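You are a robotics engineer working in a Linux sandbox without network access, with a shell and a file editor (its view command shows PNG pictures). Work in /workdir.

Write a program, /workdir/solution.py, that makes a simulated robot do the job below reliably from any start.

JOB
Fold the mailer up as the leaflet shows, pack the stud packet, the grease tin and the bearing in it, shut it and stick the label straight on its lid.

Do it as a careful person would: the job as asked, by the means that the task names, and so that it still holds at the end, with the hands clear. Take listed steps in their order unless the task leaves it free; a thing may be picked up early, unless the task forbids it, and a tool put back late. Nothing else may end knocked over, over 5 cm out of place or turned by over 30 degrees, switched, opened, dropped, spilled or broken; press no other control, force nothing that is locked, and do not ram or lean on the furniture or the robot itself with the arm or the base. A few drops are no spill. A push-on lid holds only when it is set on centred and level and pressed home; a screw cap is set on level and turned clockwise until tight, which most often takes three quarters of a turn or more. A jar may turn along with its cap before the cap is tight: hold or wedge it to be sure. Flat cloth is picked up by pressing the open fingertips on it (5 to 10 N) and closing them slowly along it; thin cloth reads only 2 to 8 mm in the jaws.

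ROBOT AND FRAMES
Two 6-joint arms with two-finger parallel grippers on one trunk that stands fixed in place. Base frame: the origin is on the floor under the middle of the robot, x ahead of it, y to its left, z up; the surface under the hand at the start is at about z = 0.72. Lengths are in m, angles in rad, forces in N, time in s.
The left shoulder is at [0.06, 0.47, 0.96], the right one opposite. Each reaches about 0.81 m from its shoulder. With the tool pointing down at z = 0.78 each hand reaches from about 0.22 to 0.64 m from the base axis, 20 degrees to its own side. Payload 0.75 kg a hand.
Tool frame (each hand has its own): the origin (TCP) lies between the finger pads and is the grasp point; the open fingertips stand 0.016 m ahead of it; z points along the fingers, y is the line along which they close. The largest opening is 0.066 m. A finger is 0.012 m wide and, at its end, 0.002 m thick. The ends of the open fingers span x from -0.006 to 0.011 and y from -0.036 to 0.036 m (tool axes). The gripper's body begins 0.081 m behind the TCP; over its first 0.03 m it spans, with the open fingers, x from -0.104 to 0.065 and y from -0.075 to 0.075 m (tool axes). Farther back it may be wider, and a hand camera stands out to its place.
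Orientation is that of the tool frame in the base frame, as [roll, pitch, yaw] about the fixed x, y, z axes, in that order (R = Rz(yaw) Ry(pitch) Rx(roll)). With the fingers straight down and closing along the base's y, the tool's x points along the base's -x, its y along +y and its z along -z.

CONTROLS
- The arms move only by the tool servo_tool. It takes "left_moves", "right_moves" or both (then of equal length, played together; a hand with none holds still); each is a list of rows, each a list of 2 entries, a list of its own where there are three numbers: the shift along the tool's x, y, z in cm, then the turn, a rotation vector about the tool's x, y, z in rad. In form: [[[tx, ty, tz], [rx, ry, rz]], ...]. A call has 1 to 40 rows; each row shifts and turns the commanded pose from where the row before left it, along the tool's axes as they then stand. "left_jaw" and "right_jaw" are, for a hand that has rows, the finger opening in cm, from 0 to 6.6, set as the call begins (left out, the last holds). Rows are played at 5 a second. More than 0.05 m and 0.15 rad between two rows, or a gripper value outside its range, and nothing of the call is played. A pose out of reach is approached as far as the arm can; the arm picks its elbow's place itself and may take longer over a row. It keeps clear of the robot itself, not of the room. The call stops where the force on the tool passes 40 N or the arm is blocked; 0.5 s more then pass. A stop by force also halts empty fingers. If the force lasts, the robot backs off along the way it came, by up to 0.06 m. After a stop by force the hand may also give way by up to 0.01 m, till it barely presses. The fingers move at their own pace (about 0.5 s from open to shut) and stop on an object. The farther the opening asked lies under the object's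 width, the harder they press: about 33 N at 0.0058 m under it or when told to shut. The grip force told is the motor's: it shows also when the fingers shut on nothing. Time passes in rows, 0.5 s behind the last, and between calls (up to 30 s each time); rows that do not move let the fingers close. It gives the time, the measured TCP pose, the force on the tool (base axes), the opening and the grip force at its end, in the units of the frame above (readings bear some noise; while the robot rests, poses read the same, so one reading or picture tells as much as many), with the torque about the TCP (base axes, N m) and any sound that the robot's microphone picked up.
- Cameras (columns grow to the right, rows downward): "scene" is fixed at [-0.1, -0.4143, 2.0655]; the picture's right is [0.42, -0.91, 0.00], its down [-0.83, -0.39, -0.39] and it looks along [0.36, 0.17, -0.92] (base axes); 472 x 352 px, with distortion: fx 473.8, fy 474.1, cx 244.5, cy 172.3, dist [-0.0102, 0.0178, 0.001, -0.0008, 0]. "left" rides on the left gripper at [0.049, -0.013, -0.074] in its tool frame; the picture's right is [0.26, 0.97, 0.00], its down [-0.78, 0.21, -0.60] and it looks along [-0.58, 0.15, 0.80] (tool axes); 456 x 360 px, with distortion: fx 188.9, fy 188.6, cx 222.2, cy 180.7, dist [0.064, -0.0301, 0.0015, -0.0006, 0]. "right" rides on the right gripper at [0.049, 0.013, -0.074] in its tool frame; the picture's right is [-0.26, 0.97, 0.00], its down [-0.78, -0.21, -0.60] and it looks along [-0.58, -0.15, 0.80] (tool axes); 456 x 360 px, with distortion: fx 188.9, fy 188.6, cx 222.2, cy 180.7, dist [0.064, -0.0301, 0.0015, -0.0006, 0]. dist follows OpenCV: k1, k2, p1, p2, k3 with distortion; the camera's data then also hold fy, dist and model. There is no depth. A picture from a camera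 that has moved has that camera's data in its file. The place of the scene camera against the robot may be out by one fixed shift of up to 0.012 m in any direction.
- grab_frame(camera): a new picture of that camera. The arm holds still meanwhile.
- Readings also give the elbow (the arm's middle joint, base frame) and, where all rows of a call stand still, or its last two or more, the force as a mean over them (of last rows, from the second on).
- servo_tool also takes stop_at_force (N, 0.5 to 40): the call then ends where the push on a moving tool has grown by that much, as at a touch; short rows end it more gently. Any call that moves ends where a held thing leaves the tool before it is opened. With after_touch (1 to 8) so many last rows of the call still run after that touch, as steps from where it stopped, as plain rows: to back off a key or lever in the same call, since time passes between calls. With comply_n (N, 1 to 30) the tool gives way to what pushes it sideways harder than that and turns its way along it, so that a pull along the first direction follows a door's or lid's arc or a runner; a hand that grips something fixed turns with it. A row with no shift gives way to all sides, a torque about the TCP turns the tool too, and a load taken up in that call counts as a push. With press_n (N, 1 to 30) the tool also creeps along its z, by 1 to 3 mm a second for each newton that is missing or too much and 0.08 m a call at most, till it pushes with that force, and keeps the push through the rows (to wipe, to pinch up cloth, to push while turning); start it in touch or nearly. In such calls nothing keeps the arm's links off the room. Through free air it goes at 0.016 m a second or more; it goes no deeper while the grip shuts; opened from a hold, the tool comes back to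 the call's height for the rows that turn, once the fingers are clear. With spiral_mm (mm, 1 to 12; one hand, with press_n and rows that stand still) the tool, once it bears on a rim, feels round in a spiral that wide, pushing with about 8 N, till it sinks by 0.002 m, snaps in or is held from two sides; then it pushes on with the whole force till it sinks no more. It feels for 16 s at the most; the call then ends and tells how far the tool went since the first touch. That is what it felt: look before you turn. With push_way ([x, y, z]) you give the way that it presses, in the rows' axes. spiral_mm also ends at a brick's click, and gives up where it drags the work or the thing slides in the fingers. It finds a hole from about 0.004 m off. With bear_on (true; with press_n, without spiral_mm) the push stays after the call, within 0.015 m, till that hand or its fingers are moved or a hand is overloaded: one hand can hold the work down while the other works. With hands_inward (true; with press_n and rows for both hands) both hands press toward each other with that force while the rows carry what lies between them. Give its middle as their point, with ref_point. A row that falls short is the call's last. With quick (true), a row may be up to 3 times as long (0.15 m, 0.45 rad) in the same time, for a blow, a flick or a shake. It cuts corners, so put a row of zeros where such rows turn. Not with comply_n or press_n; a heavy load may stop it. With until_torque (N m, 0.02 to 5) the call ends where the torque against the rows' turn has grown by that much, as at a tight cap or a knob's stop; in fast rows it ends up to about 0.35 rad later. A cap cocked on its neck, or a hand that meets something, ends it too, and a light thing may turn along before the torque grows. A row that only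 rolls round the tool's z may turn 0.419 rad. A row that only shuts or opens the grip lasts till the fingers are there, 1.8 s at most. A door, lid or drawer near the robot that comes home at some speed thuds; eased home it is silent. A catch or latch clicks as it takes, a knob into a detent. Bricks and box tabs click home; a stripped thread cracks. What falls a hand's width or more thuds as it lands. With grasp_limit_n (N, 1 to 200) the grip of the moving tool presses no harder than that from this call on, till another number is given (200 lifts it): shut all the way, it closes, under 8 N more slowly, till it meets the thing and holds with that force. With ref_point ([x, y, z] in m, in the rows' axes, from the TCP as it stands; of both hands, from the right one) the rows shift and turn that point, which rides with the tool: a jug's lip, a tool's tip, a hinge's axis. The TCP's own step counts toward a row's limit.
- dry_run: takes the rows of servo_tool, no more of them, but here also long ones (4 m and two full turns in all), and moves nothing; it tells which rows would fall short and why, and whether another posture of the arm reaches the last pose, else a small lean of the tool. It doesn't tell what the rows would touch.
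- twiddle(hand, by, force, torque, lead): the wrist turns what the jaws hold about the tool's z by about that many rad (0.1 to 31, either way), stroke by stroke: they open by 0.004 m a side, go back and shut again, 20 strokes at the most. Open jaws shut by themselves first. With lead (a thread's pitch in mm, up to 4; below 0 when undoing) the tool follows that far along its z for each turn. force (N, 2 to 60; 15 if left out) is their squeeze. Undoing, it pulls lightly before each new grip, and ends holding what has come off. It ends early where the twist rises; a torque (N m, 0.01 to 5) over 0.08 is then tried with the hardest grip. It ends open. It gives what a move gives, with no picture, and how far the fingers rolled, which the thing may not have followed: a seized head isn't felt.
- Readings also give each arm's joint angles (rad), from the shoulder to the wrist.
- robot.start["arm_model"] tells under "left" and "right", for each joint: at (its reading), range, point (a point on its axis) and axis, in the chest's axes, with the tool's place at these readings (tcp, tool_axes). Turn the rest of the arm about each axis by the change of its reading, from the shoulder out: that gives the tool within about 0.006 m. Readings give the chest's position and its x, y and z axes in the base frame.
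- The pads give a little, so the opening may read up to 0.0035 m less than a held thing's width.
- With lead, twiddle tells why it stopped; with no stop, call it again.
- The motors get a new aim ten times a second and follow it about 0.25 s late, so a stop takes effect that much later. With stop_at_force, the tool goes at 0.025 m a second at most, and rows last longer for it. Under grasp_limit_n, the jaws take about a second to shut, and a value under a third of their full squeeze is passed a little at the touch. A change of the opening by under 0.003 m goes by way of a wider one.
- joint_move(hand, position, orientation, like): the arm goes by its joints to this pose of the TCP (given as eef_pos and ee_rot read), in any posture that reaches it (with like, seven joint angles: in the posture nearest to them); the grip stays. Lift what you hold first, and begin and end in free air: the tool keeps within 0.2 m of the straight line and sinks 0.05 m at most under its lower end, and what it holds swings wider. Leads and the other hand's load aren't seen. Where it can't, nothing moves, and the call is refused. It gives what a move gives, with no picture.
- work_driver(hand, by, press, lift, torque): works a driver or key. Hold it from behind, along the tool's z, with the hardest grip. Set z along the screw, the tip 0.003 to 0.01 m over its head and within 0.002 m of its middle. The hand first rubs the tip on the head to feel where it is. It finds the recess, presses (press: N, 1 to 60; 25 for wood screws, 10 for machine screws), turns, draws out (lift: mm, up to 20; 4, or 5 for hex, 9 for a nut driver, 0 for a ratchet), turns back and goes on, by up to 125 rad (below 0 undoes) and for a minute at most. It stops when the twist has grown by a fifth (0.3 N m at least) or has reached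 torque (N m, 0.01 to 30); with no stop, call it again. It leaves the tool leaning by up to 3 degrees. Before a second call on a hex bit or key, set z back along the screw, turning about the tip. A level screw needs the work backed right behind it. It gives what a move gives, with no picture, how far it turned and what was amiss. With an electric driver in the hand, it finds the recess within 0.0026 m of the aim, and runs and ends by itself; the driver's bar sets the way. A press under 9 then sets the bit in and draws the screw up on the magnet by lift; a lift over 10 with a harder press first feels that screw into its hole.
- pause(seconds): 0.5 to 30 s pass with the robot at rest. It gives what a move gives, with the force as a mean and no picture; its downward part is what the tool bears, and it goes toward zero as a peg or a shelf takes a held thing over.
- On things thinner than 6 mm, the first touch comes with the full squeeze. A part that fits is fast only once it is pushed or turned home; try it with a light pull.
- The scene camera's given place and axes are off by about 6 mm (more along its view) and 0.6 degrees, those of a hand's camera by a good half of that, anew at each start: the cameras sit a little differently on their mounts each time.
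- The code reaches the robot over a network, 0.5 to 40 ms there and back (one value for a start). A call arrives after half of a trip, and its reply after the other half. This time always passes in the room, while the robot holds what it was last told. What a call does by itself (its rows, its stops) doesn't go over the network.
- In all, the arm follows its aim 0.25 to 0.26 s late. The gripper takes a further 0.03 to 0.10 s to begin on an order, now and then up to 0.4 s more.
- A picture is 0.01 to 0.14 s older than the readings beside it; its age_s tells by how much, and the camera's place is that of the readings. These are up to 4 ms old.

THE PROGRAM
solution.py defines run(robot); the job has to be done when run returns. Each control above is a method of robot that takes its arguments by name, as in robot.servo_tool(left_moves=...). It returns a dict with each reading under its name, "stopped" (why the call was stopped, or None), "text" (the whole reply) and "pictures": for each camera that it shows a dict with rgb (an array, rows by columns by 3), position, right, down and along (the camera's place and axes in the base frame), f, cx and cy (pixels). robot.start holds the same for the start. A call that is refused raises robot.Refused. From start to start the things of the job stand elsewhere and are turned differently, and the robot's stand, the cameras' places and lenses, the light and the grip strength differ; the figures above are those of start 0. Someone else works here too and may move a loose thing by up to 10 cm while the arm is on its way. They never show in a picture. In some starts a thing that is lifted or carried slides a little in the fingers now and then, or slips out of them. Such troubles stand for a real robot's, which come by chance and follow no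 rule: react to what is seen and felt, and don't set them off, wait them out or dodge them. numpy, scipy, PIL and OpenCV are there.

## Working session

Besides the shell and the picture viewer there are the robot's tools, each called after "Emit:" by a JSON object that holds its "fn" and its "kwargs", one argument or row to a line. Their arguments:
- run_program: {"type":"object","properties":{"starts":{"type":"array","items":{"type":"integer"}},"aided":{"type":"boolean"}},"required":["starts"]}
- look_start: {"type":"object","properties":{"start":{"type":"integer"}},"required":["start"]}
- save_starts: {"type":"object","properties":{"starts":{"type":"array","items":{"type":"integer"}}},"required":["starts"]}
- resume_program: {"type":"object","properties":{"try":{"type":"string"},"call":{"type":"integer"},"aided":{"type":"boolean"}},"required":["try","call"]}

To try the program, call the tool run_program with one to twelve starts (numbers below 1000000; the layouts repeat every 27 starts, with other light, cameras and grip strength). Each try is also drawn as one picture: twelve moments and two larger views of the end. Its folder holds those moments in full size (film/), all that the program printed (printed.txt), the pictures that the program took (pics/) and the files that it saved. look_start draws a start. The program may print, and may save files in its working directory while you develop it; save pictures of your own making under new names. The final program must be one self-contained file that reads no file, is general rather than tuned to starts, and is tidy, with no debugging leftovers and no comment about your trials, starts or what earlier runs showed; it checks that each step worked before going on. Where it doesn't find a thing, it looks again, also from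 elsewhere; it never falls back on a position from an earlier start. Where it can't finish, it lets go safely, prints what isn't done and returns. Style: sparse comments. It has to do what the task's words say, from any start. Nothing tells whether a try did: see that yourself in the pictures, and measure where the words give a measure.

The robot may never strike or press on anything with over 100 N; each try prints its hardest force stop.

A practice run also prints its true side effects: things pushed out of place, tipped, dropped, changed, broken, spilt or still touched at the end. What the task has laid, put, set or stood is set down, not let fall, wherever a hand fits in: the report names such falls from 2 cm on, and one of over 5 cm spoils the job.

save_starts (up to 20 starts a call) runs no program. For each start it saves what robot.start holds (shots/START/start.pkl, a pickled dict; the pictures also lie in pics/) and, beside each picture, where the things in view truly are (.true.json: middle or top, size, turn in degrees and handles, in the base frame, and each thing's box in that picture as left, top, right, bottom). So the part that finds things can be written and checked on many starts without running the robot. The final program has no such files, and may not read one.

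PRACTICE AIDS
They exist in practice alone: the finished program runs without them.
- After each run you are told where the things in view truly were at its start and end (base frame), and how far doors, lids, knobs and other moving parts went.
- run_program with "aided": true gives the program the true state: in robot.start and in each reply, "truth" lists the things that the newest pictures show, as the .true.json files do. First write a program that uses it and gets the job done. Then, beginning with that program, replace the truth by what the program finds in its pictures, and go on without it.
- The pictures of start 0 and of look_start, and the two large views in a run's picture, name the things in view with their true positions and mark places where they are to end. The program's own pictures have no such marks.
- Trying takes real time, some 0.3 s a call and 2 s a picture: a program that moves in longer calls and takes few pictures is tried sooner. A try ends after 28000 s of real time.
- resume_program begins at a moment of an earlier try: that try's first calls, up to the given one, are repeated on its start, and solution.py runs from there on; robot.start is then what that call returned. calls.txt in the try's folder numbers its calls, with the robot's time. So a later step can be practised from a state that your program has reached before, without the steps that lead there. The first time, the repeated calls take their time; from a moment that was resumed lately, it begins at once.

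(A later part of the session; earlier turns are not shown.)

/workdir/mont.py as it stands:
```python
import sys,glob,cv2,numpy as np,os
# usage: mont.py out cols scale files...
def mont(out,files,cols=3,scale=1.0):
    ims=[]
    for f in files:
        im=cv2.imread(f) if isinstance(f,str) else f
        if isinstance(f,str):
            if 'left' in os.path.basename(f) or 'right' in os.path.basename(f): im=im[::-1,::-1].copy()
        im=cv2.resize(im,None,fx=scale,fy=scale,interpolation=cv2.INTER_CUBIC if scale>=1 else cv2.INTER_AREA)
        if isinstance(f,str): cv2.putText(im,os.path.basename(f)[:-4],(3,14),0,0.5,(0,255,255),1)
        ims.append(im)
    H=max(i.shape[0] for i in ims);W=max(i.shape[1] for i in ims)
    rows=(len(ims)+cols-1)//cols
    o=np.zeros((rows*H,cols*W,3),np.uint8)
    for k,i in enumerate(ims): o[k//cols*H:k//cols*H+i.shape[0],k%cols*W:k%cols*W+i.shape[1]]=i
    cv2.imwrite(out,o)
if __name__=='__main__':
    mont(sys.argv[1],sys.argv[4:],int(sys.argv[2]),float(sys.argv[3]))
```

View /workdir/v/a.png

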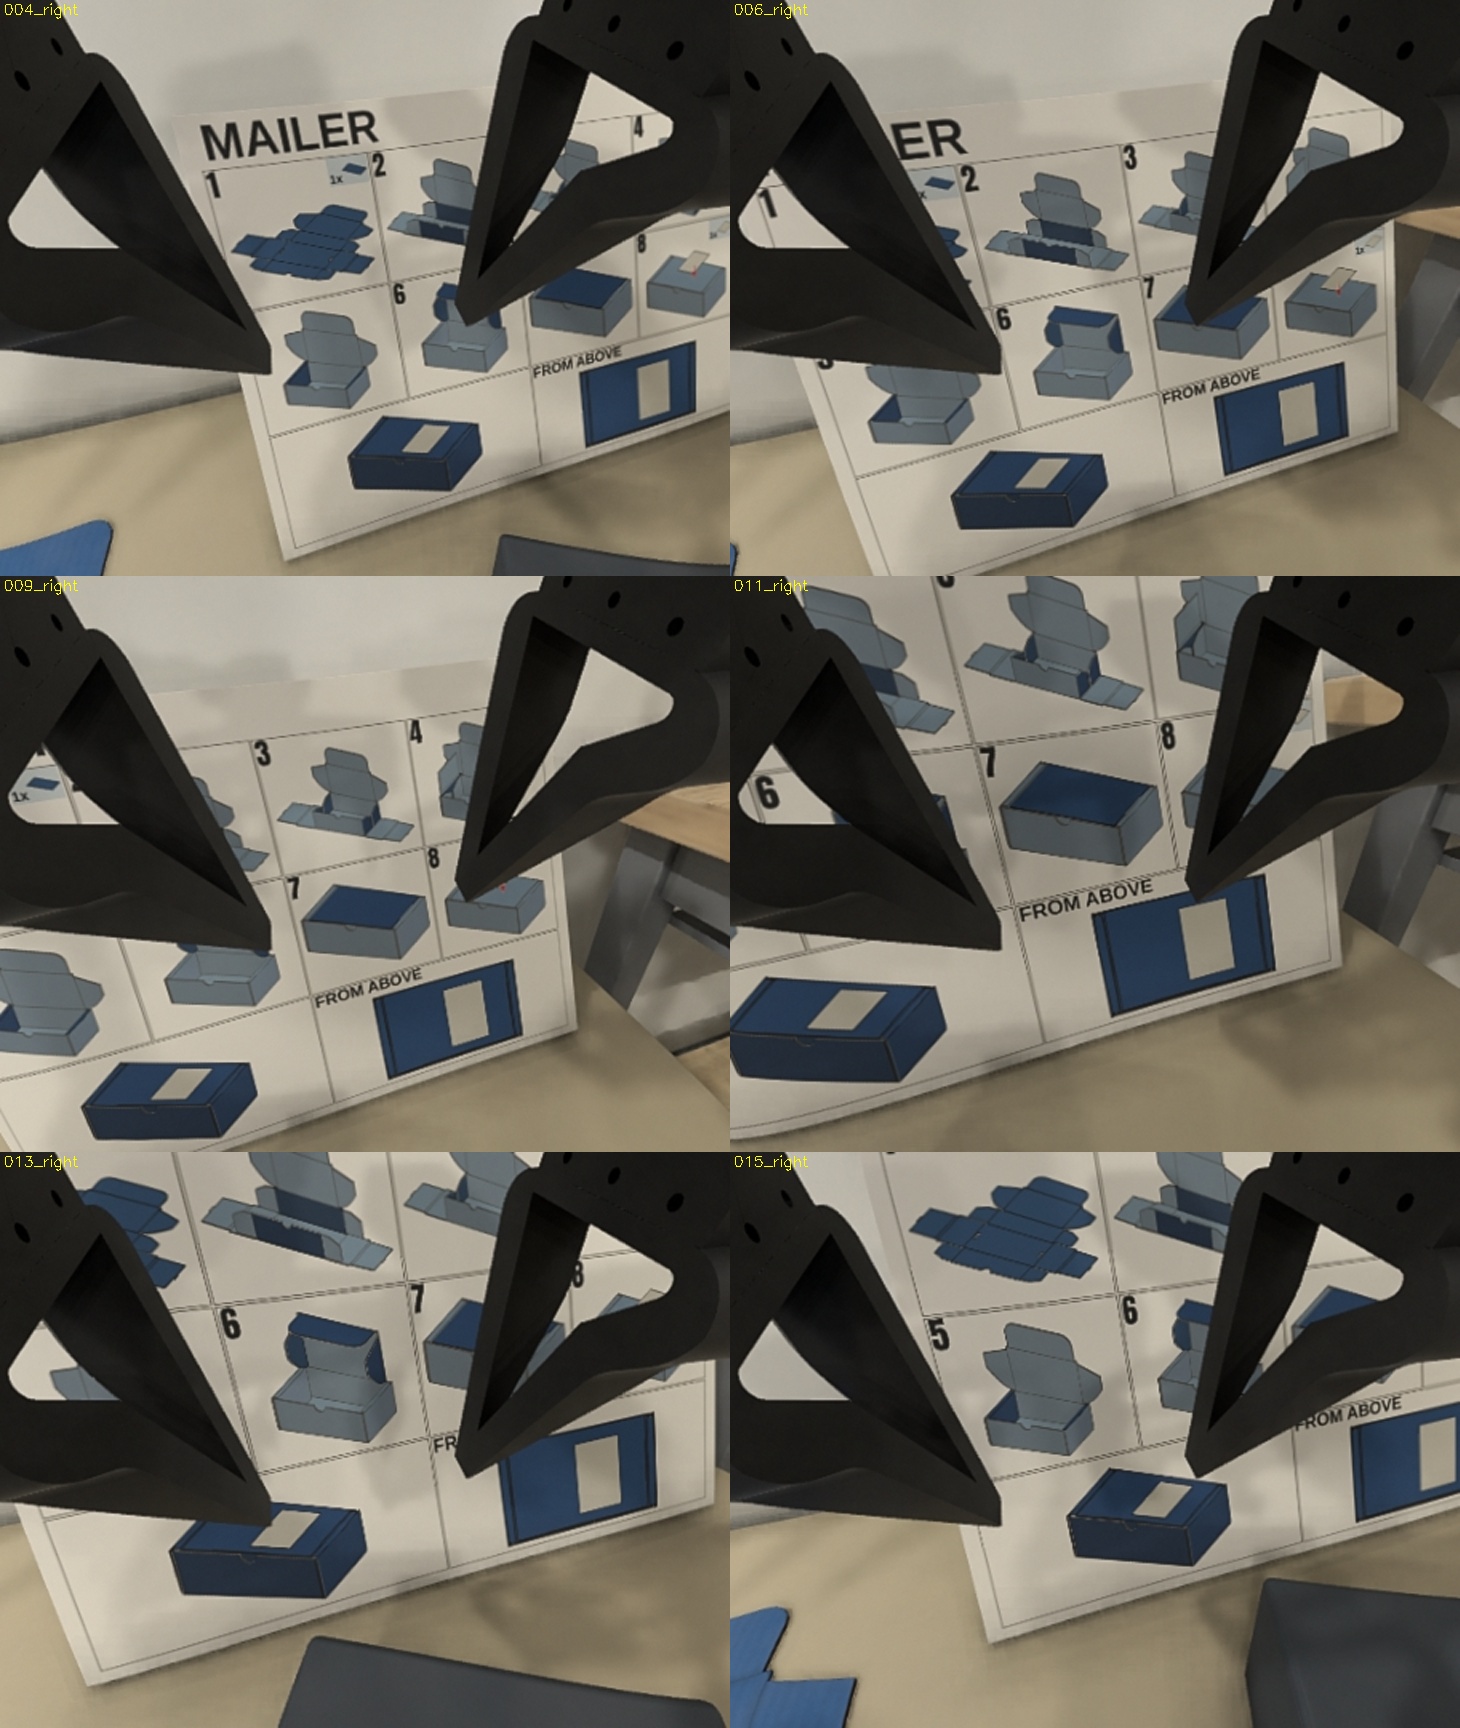

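View /workdir/v/b.png

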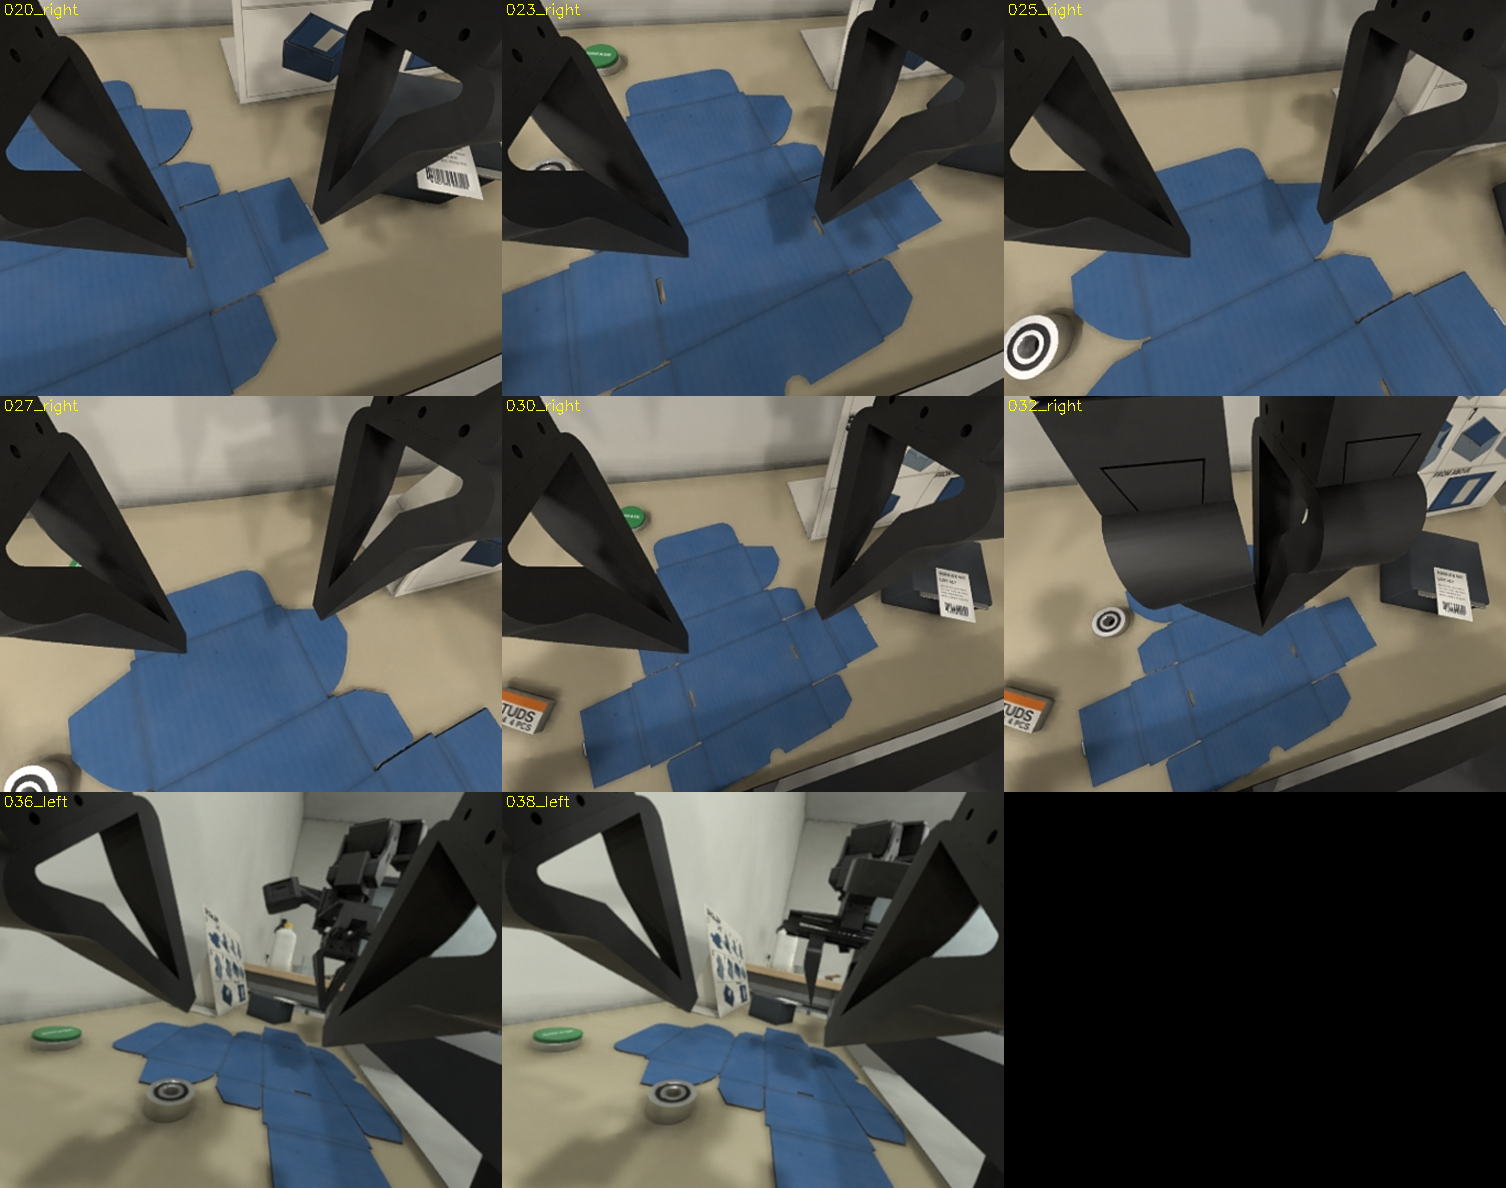

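```bash
cd /workdir
cat > vis0.py <<'EOF'
import json,cv2,numpy as np
from scipy.spatial.transform import Rotation as Rot
def load(f):
    d=json.load(open(f+'.json')); d['rgb']=cv2.imread(f+'.png')[:,:,::-1].copy(); return d
def KD(p): return np.array([[p['f'],0,p['cx']],[0,p.get('fy',p['f']),p['cy']],[0,0,1]]),np.array(p.get('dist',[0]*5),float)
def camT(p):
    T=np.eye(4); U,_,V=np.linalg.svd(np.array([p['right'],p['down'],p['along']]).T); T[:3,:3]=U@V; T[:3,3]=p['position']; return T
def proj(p,T,X):
    Y=(X-T[:3,3])@T[:3,:3]; x=Y[...,0]/Y[...,2]; y=Y[...,1]/Y[...,2]
    K,d=KD(p); r=np.minimum(x*x+y*y,3.0); k=1+d[0]*r+d[1]*r*r+d[4]*r**3
    xd=x*k+2*d[2]*x*y+d[3]*(r+2*x*x); yd=y*k+d[2]*(r+2*y*y)+2*d[3]*x*y
    o=np.stack([K[0,0]*xd+K[0,2],K[1,1]*yd+K[1,2]],-1); o[Y[...,2]<0.01]=-1e4
    return o
def boxT(x,y,yaw,z=0.72):
    T=np.eye(4);T[:3,:3]=Rot.from_euler('z',yaw,degrees=True).as_matrix();T[:3,3]=[x,y,z];return T
def ortho(p,T,B,z=0.003,s=2.5,u=(-240,240),v=(-140,290)):
    U,V=np.meshgrid(np.arange(u[0],u[1],1/s),np.arange(v[1],v[0],-1/s))
    X=np.stack([U/1000,V/1000,U*0+z],-1)@B[:3,:3].T+B[:3,3]
    m=proj(p,T,X).astype(np.float32)
    return cv2.remap(p['rgb'],m[...,0],m[...,1],cv2.INTER_CUBIC)
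EOF
python3 - <<'EOF'
from vis0 import *
from mont import mont
B=boxT(0.301,-0.1143,-80.6)
ims=[]
for n in ['020_right','023_right','025_right','028_scene']:
    p=load('runs/003_start0/pics/'+n); ims.append(ortho(p,camT(p),B,s=1.6)[:,:,::-1])
mont('v/a.png',ims,2,1)
EOF
grep -o "{'name': 'mailer tuck flap'[^}]*}" runs/003_start0/printed.txt | head -1; grep -ho '{"name": "mailer tuck flap"[^}]*}' shots/*/pics/*.true.json | head -3; grep -l "tuck" shots/*/pics/*.true.json
```

```text
{"name": "mailer tuck flap", "centre": [0.284, -0.313, 0.721], "handles": [[0.272, -0.328, 0.721]], "moves": "turns", "axis": [-0.81, 0.58, 0.0], "pivot": [0.299, -0.291, 0.721], "now": -0.0, "shut_open": [90.0, 0.0], "box": [-13, -19, 32, 20]}
{"name": "mailer tuck flap", "centre": [0.284, -0.313, 0.721], "handles": [[0.272, -0.328, 0.721]], "moves": "turns", "axis": [-0.81, 0.58, 0.0], "pivot": [0.299, -0.291, 0.721], "now": -0.0, "shut_open": [90.0, 0.0], "box": [142, -26, 182, -4]}
{"name": "mailer tuck flap", "centre": [0.284, -0.313, 0.721], "handles": [[0.272, -0.328, 0.721]], "moves": "turns", "axis": [-0.81, 0.58, 0.0], "pivot": [0.299, -0.291, 0.721], "now": -0.0, "shut_open": [90.0, 0.0], "box": [202, 233, 250, 250]}
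shots/1/pics/000_left.true.json
shots/1/pics/000_right.true.json
shots/1/pics/000_scene.true.json
shots/16/pics/000_left.true.json
shots/16/pics/000_right.true.json
shots/16/pics/000_scene.true.json
shots/23/pics/000_left.true.json
shots/23/pics/000_right.true.json
shots/23/pics/000_scene.true.json
shots/25/pics/000_left.true.json
shots/25/pics/000_right.true.json
shots/25/pics/000_scene.true.json
shots/26/pics/000_left.true.json
shots/26/pics/000_right.true.json
shots/26/pics/000_scene.true.json
shots/8/pics/000_left.true.json
shots/8/pics/000_right.true.json
shots/8/pics/000_scene.true.json
```

View /workdir/v/a.png

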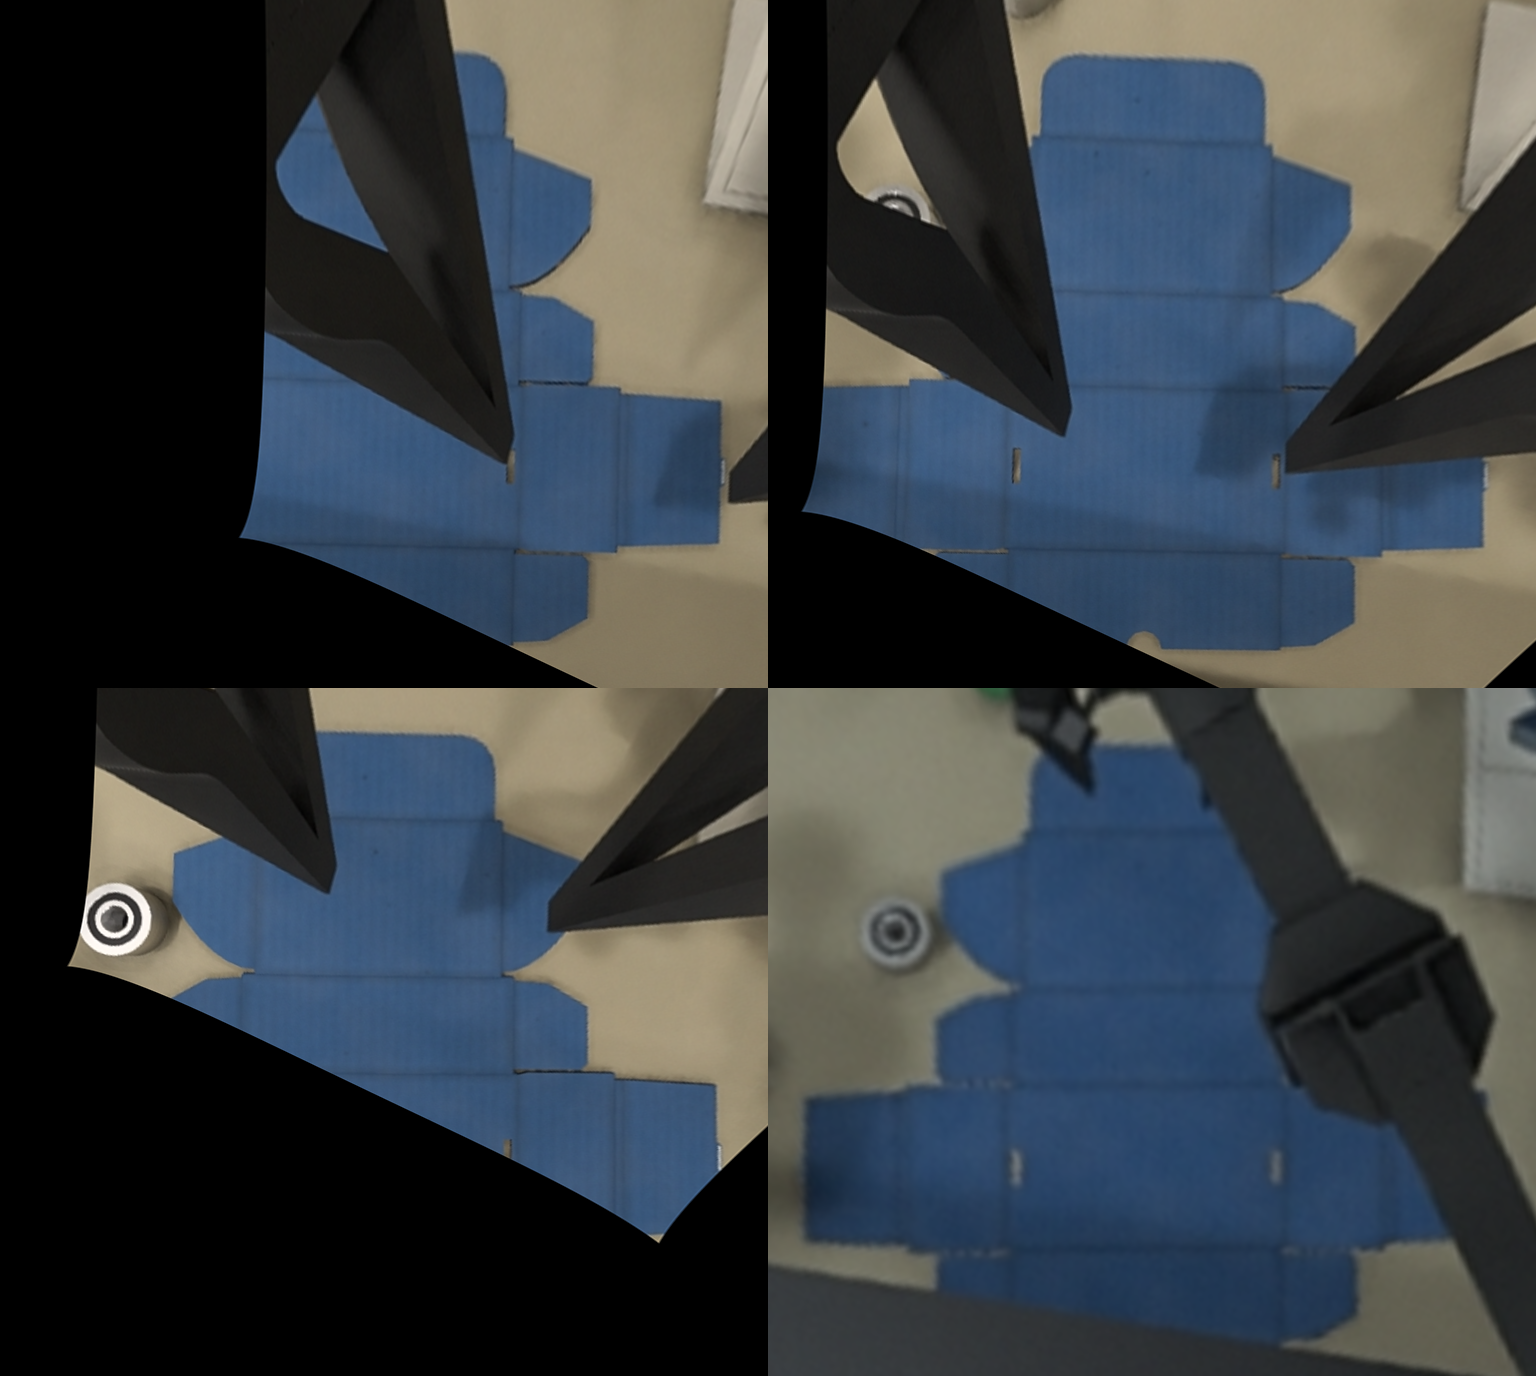

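```bash
cd /workdir; cat > lib0.py <<'EOF'
import numpy as np, pickle, json
from scipy.spatial.transform import Rotation as Rot
np.set_printoptions(suppress=True,precision=1,linewidth=200)
TIP=0.016
H=('left','right')
def unit(v): v=np.array(v,float); return v/np.linalg.norm(v)
def ori(az,tilt,roll=0):
    """fingers point towards azimuth az (deg), tilt from straight down; roll 0: -x (bracket) on top, closing horizontal"""
    return Rot.from_euler('z',az,degrees=True)*Rot.from_euler('y',-tilt,degrees=True)*Rot.from_euler('xyz',[np.pi,0,np.pi])*Rot.from_euler('z',roll,degrees=True)
class Rig:
    def __init__(s,robot,cmd=None):
        s.robot=robot; s.r=robot.start; s.n=0; s.log=[]; s.truth={}
        if 'left_eef_pos' not in s.r: s.r=robot.pause(seconds=0.5); s.n+=1
        s.cmd={h:s.read(h) for h in H}
        s.B=(np.zeros(3),Rot.identity()); s.off={h:np.zeros(3) for h in H}
        s.note(s.r)
    def note(s,r):
        for t in r.get('truth',[]): s.truth[t['name']]=t
    def read(s,h):
        return np.array(s.r[h+'_eef_pos']),Rot.from_euler('xyz',s.r[h+'_ee_rot'])
    def frame(s):
        m=s.truth['mailer']; s.B=(np.array([m['centre'][0],m['centre'][1],0.72]),Rot.from_euler('z',m['yaw'],degrees=True))
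    def tip(s,h,cmd=False):
        p,R=s.cmd[h] if cmd else s.read(h)
        return s.B[1].inv().apply(p+R.apply([0,0,TIP])-s.B[0])*1000+s.off[h]
    def w(s,h,p,R):
        R=s.B[1]*R; return s.B[0]+s.B[1].apply((np.array(p,float)-s.off[h])/1000)-R.apply([0,0,TIP]),R
    def go(s,left=None,right=None,step=25,jl=None,jr=None,say=True,**kw):
        """left/right: list of (tip mm in box frame, R in box frame or None)"""
        W={h:(v if isinstance(v,list) else [v]) for h,v in (('left',left),('right',right)) if v is not None}
        N=max(len(v) for v in W.values())
        rows={h:[] for h in W}
        for k in range(N):
            seg={}; n=1
            for h in W:
                p0,R0=s.cmd[h]; p,R=W[h][min(k,len(W[h])-1)]
                p,R=s.w(h,p,s.B[1].inv()*R0 if R is None else R)
                rv=(R0.inv()*R).as_rotvec(); seg[h]=(p0,R0,p,rv); s.cmd[h]=(p,R)
                n=int(max(n,np.ceil(np.linalg.norm(p-p0)*1000/step),np.ceil(np.linalg.norm(rv)/0.14)))
            for h,(p0,R0,p,rv) in seg.items():
                for i in range(n):
                    Ri=R0*Rot.from_rotvec(rv*i/n)
                    rows[h].append([(Ri.inv().apply((p-p0)/n)*100).tolist(),(rv/n).tolist()])
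        L=len(next(iter(rows.values())))
        for a in range(0,L,40):
            k={h+'_moves':rows[h][a:a+40] for h in rows}
            if jl is not None:k['left_jaw']=jl/10
            if jr is not None:k['right_jaw']=jr/10
            s.r=s.robot.servo_tool(**k,**kw); s.n+=1; s.note(s.r)
            s.log.append(({h:(s.cmd[h][0],s.cmd[h][1].as_matrix()) for h in H},{a:b for a,b in s.r.items() if a!='text'}))
            if s.r['stopped']: break
        extra={a:b for a,b in s.r.items() if not any(a.startswith(x) for x in ('left_','right_','chest','text','time','truth','pictures','stopped','left joints','right joints'))}
        if say or extra or s.r['stopped']:
            print(f"#{s.n} t{s.r['time']:.0f}",' '.join(f"{h[0].upper()} cmd{s.tip(h,1)} at{s.tip(h)} F{s.B[1].inv().apply(s.r[h+'_ft_force'])} o{s.r[h+'_opening']*1000:.1f}" for h in W),s.r['stopped'] or '',extra or '')
        if s.r['stopped']:
            for h in W: s.cmd[h]=s.read(h)
        return s.r
    def pic(s,c):
        r=s.robot.grab_frame(camera=c); s.n+=1; s.note(r); s.last=r; return r['pictures'][c]
    def wait(s,t):
        s.r=s.robot.pause(seconds=t); s.n+=1; s.note(s.r)
    def ang(s,r=None):
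        T={t['name']:t for t in (r or s.r).get('truth',[])}
        m=T.get('mailer',{})
        print('    ',m.get('centre'),m.get('yaw'),m.get('tilt'),' '.join(''.join(w[0] for w in n.split()[1:])+f"={t['now']:.0f}" for n,t in sorted(T.items()) if 'now' in t))
    def save(s): pickle.dump(s.log,open('log.pkl','wb'))
EOF
cat > solution.py <<'EOF'
import sys; sys.path.insert(0,'/workdir')
from lib0 import *
def run(robot):
    g=Rig(robot); g.frame()
    L=ori(0,25); R=ori(180,50,0)
    g.go(left=((20,0,80),L),right=((170,0,150),ori(180,20)),jl=0,jr=0)
    for z in (15,8,4,0,-4,-8): g.go(left=((20,0,z),L))
    R=ori(180,25,0)
    g.go(right=((230,25,40),R))
    for z in (12,8,4,0,-3,-6): g.go(right=((230,25,z),R))
    g.pic('right'); g.ang(g.last)
    g.go(right=((230,25,-2),R))
    for u in (220,215,210,205,200): g.go(right=((u,25,-2),R),step=3); g.ang()
    g.pic('right'); g.ang(g.last)
    for u,z in ((200,5),(200,10),(200,20),(195,30),(190,40)): g.go(right=((u,25,z),R),step=3); g.ang()
    g.pic('right'); g.ang(g.last)
    g.pic('left'); g.ang(g.last)
    for u,z in ((170,40),(150,40),(130,40),(110,40),(90,40)): g.go(right=((u,25,z),R),step=5); g.ang()
    g.pic('left'); g.ang(g.last)
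    g.go(right=((200,25,40),R),step=10); g.ang()
    g.pic('right'); g.ang(g.last)
    for t in (2,5,10,20): g.wait(t); g.ang()
    g.pic('right'); g.ang(g.last)
    g.save()
EOF
```

```text
(no output)
```

Emit:
{"fn": "run_program", "kwargs": {
  "starts": [0],
  "aided": true
}}

```text
start 0: the program ran to its end; ended at 86 s after 42 calls; force stops 13, the hardest at 62 N; side effects: kit box is still touched; picture: runs/004_start0/film.png
truly, at the start (base frame, m): mailer middle [0.301, -0.114, 0.721], turned -81.0 degrees; stud packet middle [0.33, 0.173, 0.728], turned -118.0 degrees; mailer inside top [0.305, -0.114, 0.723], turned -81.0 degrees; grease tin middle [0.597, 0.024, 0.728], turned -102.0 degrees; bearing middle [0.418, 0.061, 0.728], turned 3.0 degrees; label middle [0.34, -0.428, 0.795], turned -114.0 degrees; mailer left inner wall middle [0.27, 0.069, 0.721], turned to -0.0 degrees (shut 90.0, open 0.0); mailer left wall top middle [0.276, 0.036, 0.721], turned to -0.0 degrees (shut 90.0, open 0.0); mailer right inner wall middle [0.332, -0.298, 0.721], turned to -0.0 degrees (shut 90.0, open 0.0); mailer left outer wall middle [0.281, 0.003, 0.721], turned to -0.0 degrees (shut 90.0, open 0.0); label feeder middle [0.381, -0.447, 0.757], turned -114.0 degrees; mailer right wall top middle [0.326, -0.265, 0.721], turned to -0.0 degrees (shut 90.0, open 0.0); mailer right outer wall middle [0.321, -0.232, 0.721], turned to -0.0 degrees (shut 90.0, open 0.0); mailer left back ear middle [0.363, 0.005, 0.721], turned to 0.0 degrees (shut 90.0, open 0.0); mailer right back ear middle [0.398, -0.207, 0.721], turned to 0.0 degrees (shut 90.0, open 0.0); mailer left front ear middle [0.204, -0.022, 0.721], turned to -0.0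 degrees (shut 90.0, open 0.0)
truly, at the end (base frame, m): mailer middle [0.303, -0.119, 0.721], turned -80.0 degrees; stud packet middle [0.33, 0.173, 0.728], turned -118.0 degrees; mailer inside top [0.307, -0.118, 0.723], turned -80.0 degrees; grease tin middle [0.597, 0.024, 0.728], turned -102.0 degrees; bearing middle [0.418, 0.061, 0.728], turned 3.0 degrees; mailer right inner wall middle [0.334, -0.302, 0.721], turned to 0.0 degrees (shut 90.0, open 0.0); mailer right wall top middle [0.329, -0.27, 0.721], turned to -0.0 degrees (shut 90.0, open 0.0); mailer front wall middle [0.222, -0.133, 0.722], turned to 0.0 degrees (shut 90.0, open 0.0); mailer back wall middle [0.384, -0.105, 0.721], turned to -0.0 degrees (shut 90.0, open 0.0); mailer right outer wall middle [0.323, -0.236, 0.721], turned to 0.0 degrees (shut 90.0, open 0.0); mailer right back ear middle [0.4, -0.212, 0.722], turned to 0.0 degrees (shut 90.0, open 0.0); mailer right front ear middle [0.242, -0.239, 0.722], turned to 0.0 degrees (shut 90.0, open 0.0); mailer left outer wall middle [0.283, -0.002, 0.721], turned to -0.0 degrees (shut 90.0, open 0.0); label feeder middle [0.382, -0.447, 0.757], turned -114.0 degrees; mailer left front ear middle [0.205, -0.027, 0.722], turned to -0.0 degrees (shut 90.0, open 0.0); mailer left back ear middle [0.364, 0.0, 0.722], turned to 0.0 degrees (shut 90.0, open 0.0)
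truly, parts that move: mailer left inner wall turns from 90 (shut) to 0 (open) degrees: -0 at the start, -0 to -0 on the way, -0 at the end; mailer left wall top turns from 90 (shut) to 0 (open) degrees: -0 at the start, -0 to -0 on the way, -0 at the end; mailer right inner wall turns from 90 (shut) to 0 (open) degrees: -0 at the start, -0 to -0 on the way, 0 at the end; mailer left outer wall turns from 90 (shut) to 0 (open) degrees: -0 at the start, -0 to -0 on the way, -0 at the end; mailer right wall top turns from 90 (shut) to 0 (open) degrees: -0 at the start, -0 to -0 on the way, -0 at the end; mailer right outer wall turns from 90 (shut) to 0 (open) degrees: -0 at the start, -0 to -0 on the way, 0 at the end; mailer left back ear turns from 90 (shut) to 0 (open) degrees: 0 at the start, 0 to 0 on the way, 0 at the end; mailer right back ear turns from 90 (shut) to 0 (open) degrees: 0 at the start, 0 to 0 on the way, 0 at the end
9  26.3] F[ 0.6  0.7 -3.9] o14.5  {'stops so far': '13, the hardest at 62 N'}
     [0.303, -0.119, 0.721] -80.0 0 bw=0 fw=0 lfe=0 low=0 rbe=0 rfe=0 riw=-0 row=0 rwt=-0
#27 t36 R cmd[190.  25.  40.] at[192.   23.1  34.6] F[ 0.2  0.7 -3.3] o14.5  {'stops so far': '13, the hardest at 62 N'}
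     [0.303, -0.119, 0.721] -80.0 0 bw=0 fw=0 lfe=0 low=0 rbe=0 rfe=0 riw=-0 row=0 rwt=-0
     [0.303, -0.119, 0.721] -80.0 0 bw=0 fw=0 lfe=0 low=0 rbe=0 rfe=0 riw=-0 row=0 rwt=-0
     [0.303, -0.119, 0.721] -80.0 0 bw=0 fw=0 lfe=0 low=0 rbe=0 rfe=0 riw=-0 row=0 rwt=-0
#30 t38 R cmd[170.  25.  40.] at[173.3  20.3  35.7] F[ 0.7 -0.7 -1.5] o14.5  {'stops so far': '13, the hardest at 62 N'}
     [0.303, -0.119, 0.721] -80.0 0 bw=0 fw=0 lbe=0 lfe=0 low=0 rbe=0 rfe=0 riw=-0 row=0 rwt=-0
#31 t39 R cmd[150.  25.  40.] at[154.   21.1  37.5] F[ 1.  -1.9  0.4] o14.5  {'stops so far': '13, the hardest at 62 N'}
     [0.303, -0.119, 0.721] -80.0 0 bw=-0 fw=0 lbe=0 lfe=0 low=0 rbe=0 rfe=0 riw=-0 row=0 rwt=-0
#32 t41 R cmd[130.  25.  40.] at[134.2  22.8  39.3] F[ 0.9 -3.1  1.5] o14.5  {'stops so far': '13, the hardest at 62 N'}
     [0.303, -0.119, 0.721] -80.0 0 bw=-0 fw=0 lbe=0 lfe=0 low=0 rbe=0 rfe=0 riw=-0 row=0 rwt=-0
#33 t42 R cmd[110.  25.  40.] at[114.2  23.   40.1] F[ 2.1 -2.6  2.1] o14.5  {'stops so far': '13, the hardest at 62 N'}
     [0.303, -0.119, 0.721] -80.0 0 bw=-0 fw=0 lbe=0 lfe=0 low=0 rbe=0 rfe=0 riw=-0 row=0 rwt=-0
#34 t44 R cmd[90. 25. 40.] at[94.4 22.8 39. ] F[ 1.5 -3.   2. ] o14.5  {'stops so far': '13, the hardest at 62 N'}
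     [0.303, -0.119, 0.721] -80.0 0 bw=-0 fw=0 lbe=0 lfe=0 low=0 rbe=0 rfe=0 riw=-0 row=0 rwt=-0
     [0.303, -0.119, 0.721] -80.0 0 bw=-0 fw=0 lbe=0 lfe=0 low=0 rbe=0 rfe=0 riw=-0 row=0 rwt=-0
#36 t46 R cmd[200.  25.  40.] at[199.1  25.7  36.9] F[-1.3  3.4 -3.2] o14.5  {'stops so far': '13, the hardest at 62 N'}
     [0.303, -0.119, 0.721] -80.0 0 bw=0 fw=0 lfe=0 low=0 rbe=0 rfe=0 riw=-0 row=0 rwt=-0
     [0.303, -0.119, 0.721] -80.0 0 bw=0 fw=0 lfe=0 low=0 rbe=0 rfe=0 riw=-0 row=0 rwt=-0
     [0.303, -0.119, 0.721] -80.0 0 bw=-0 fw=0 lfe=0 low=0 rbe=0 rfe=0 riw=-0 row=0 rwt=-0
     [0.303, -0.119, 0.721] -80.0 0 bw=-0 fw=0 lfe=-0 low=-0 rbe=0 rfe=0 riw=-0 row=0 rwt=-0
     [0.303, -0.119, 0.721] -80.0 0 bw=-0 fw=0 lfe=-0 low=-0 rbe=0 rfe=0 riw=0 row=0 rwt=-0
     [0.303, -0.119, 0.721] -80.0 0 bw=-0 fw=0 lfe=-0 low=-0 rbe=0 rfe=0 riw=0 row=0 rwt=-0
     [0.303, -0.119, 0.721] -80.0 0 bw=-0 fw=0 lfe=-0 low=-0 rbe=0 rfe=0 riw=0 row=0 rwt=-0
```

```bash
cd /workdir; head -32 runs/004_start0/printed.txt | cut -c1-330; python3 mont.py v/a.png 3 1 runs/004_start0/pics/0[1-9]*.png
```

```text
#1 t3 L cmd[20.  0. 80.] at[17.2  2.1 80.8] F[-9.4 -1.8  0.3] o0.0 R cmd[170.  -0. 150.] at[167.7   1.7 154.9] F[-0.3  0.2  2. ] o0.1  
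#2 t4 L cmd[20.  0. 15.] at[18.2  3.8 17.4] F[-7.2 -2.5  1.3] o0.0  
#3 t5 L cmd[20.  0.  8.] at[18.1  3.4 10.7] F[-7.2 -2.2  1.1] o0.0  
#4 t6 L cmd[20.  0.  4.] at[17.6  3.4  4.9] F[-7.7 -1.7  2.3] o0.0  
#5 t6 L cmd[20.  0.  0.] at[18.4  3.9  3.4] F[-9.1 -2.1  3. ] o0.0  
#6 t7 L cmd[20.  0. -4.] at[20.3  4.1  3.3] F[-8.8 -1.5  6.3] o0.0  
#7 t8 L cmd[20.  0. -8.] at[22.   4.5  3.2] F[-8.8 -3.3  7.3] o0.0  
#8 t10 R cmd[230.  25.  40.] at[226.8  22.2  43.5] F[ 0.2 -2.6  1.7] o0.1  
#9 t11 R cmd[230.  25.  12.] at[223.1  24.2  36.1] F[-0.4 -0.5  2.2] o0.5 stopped in row 2 (right hand): the force on the tool passed its limit at 59 N (the readings are from after the stop); the commanded pose is now the measured one {'stops so far': '1, the hardest at 59 N'}
#10 t12 R cmd[230.  25.   8.] at[222.7  25.9  36.3] F[ 0.1 -2.2  4.7] o2.5 stopped in row 2 (right hand): the force on the tool passed its limit at 50 N (the readings are from after the stop); the commanded pose is now the measured one {'stops so far': '2, the hardest at 59 N'}
#11 t13 R cmd[230.  25.   4.] at[222.4  27.5  36.4] F[-0.1 -1.2  0.9] o4.6 stopped in row 2 (right hand): the force on the tool passed its limit at 62 N (the readings are from after the stop); the commanded pose is now the measured one {'stops so far': '3, the hardest at 62 N'}
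#12 t14 R cmd[230.  25.   0.] at[222.1  29.   36.6] F[-0.8  0.5  3. ] o6.9 stopped in row 2 (right hand): the force on the tool passed its limit at 59 N (the readings are from after the stop); the commanded pose is now the measured one {'stops so far': '4, the hardest at 62 N'}
#13 t15 R cmd[230.  25.  -3.] at[221.6  30.1  36.7] F[ 0.7 -3.2  3.9] o7.7 stopped in row 2 (right hand): the force on the tool passed its limit at 61 N (the readings are from after the stop); the commanded pose is now the measured one {'stops so far': '5, the hardest at 62 N'}
#14 t16 R cmd[230.  25.  -6.] at[221.2  30.1  36.9] F[ 0.8 -2.9  4.6] o7.7 stopped in row 2 (right hand): the force on the tool passed its limit at 49 N (the readings are from after the stop); the commanded pose is now the measured one {'stops so far': '6, the hardest at 62 N'}
     [0.303, -0.119, 0.721] -80.0 0 bw=0 fw=0 lfe=0 low=0 rbe=0 rfe=0 riw=-0 row=0 rwt=-0
#16 t17 R cmd[230.  25.  -2.] at[221.1  30.2  37.1] F[ 0.7 -4.9  6.4] o7.7 stopped in row 2 (right hand): the force on the tool passed its limit at 58 N (the readings are from after the stop); the commanded pose is now the measured one {'stops so far': '7, the hardest at 62 N'}
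#17 t19 R cmd[220.  25.  -2.] at[220.8  32.   37. ] F[ 1.9 -2.4  7.6] o9.3 stopped in row 7 (right hand): the force on the tool passed its limit at 50 N (the readings are from after the stop); the commanded pose is now the measured one {'stops so far': '8, the hardest at 62 N'}
     [0.303, -0.119, 0.721] -80.0 0 bw=0 fw=0 lfe=0 low=0 rbe=0 rfe=0 riw=-0 row=0 rwt=-0
#18 t21 R cmd[215.  25.  -2.] at[220.3  34.3  36.7] F[ 1.6 -6.1  4.4] o12.4 stopped in row 8 (right hand): the force on the tool passed its limit at 45 N (the readings are from after the stop); the commanded pose is now the measured one {'stops so far': '9, the hardest at 62 N'}
     [0.303, -0.119, 0.721] -80.0 0 bw=0 fw=0 lfe=0 low=0 rbe=0 rfe=0 riw=-0 row=0 rwt=-0
#19 t23 R cmd[210.  25.  -2.] at[218.5  35.3  36.1] F[-0.  -0.7  4.2] o13.3 stopped in row 7 (right hand): the force on the tool passed its limit at 45 N (the readings are from after the stop); the commanded pose is now the measured one {'stops so far': '10, the hardest at 62 N'}
     [0.303, -0.119, 0.721] -80.0 0 bw=0 fw=0 lfe=0 low=0 rbe=0 rfe=0 riw=-0 row=0 rwt=-0
#20 t25 R cmd[205.  25.  -2.] at[212.7  33.5  25.3] F[-2.5  1.3  1.8] o17.7 stopped in row 8 (right hand): the force on the tool passed its limit at 44 N (the readings are from after the stop); the commanded pose is now the measured one {'stops so far': '11, the hardest at 62 N'}
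     [0.303, -0.119, 0.721] -80.0 0 bw=0 fw=0 lfe=0 low=0 rbe=0 rfe=0 riw=-0 row=0 rwt=-0
#21 t28 R cmd[200.  25.  -2.] at[213.6  34.9  22.6] F[-1.7 -1.3  6.4] o14.5 stopped in row 11 (right hand): the force on the tool passed its limit at 46 N (the readings are from after the stop); the commanded pose is now the measured one {'stops so far': '12, the hardest at 62 N'}
     [0.303, -0.119, 0.721] -80.0 0 bw=0 fw=0 lfe=0 low=0 rbe=0 rfe=0 riw=-0 row=0 rwt=-0
     [0.303, -0.119, 0.721] -80.0 0 bw=0 fw=0 lfe=0 low=0 rbe=0 rfe=0 riw=-0 row=0 rwt=-0
#23 t30 R cmd[200.  25.   5.] at[214.6  35.4  20.7] F[-0.3 -1.6  5.8] o14.5 stopped in row 9 (right hand): the force on the tool passed its limit at 40 N (the readings are from after the stop); the commanded pose is now the measured one {'stops so far': '13, the hardest at 62 N'}
     [0.303, -0.119, 0.721] -80.0 0 bw=0 fw=0 lfe=0 low=0 rbe=0 rfe=0 riw=-0 row=0 rwt=-0
#24 t32 R cmd[200.  25.  10.] at[214.9  34.9  19.6] F[ 9.6 -8.9 27.6] o14.5  {'stops so far': '13, the hardest at 62 N'}
     [0.303, -0.119, 0.721] -80.0 0 bw=0 fw=0 lfe=0 low=0 rbe=0 rfe=0 riw=-0 row=0 rwt=-0
#25 t34 R cmd[200.  25.  20.] at[200.5  25.7  20.2] F[-0.6 -0.2  0.4] o14.5  {'stops so far': '13, the hardest at 62 N'}
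```

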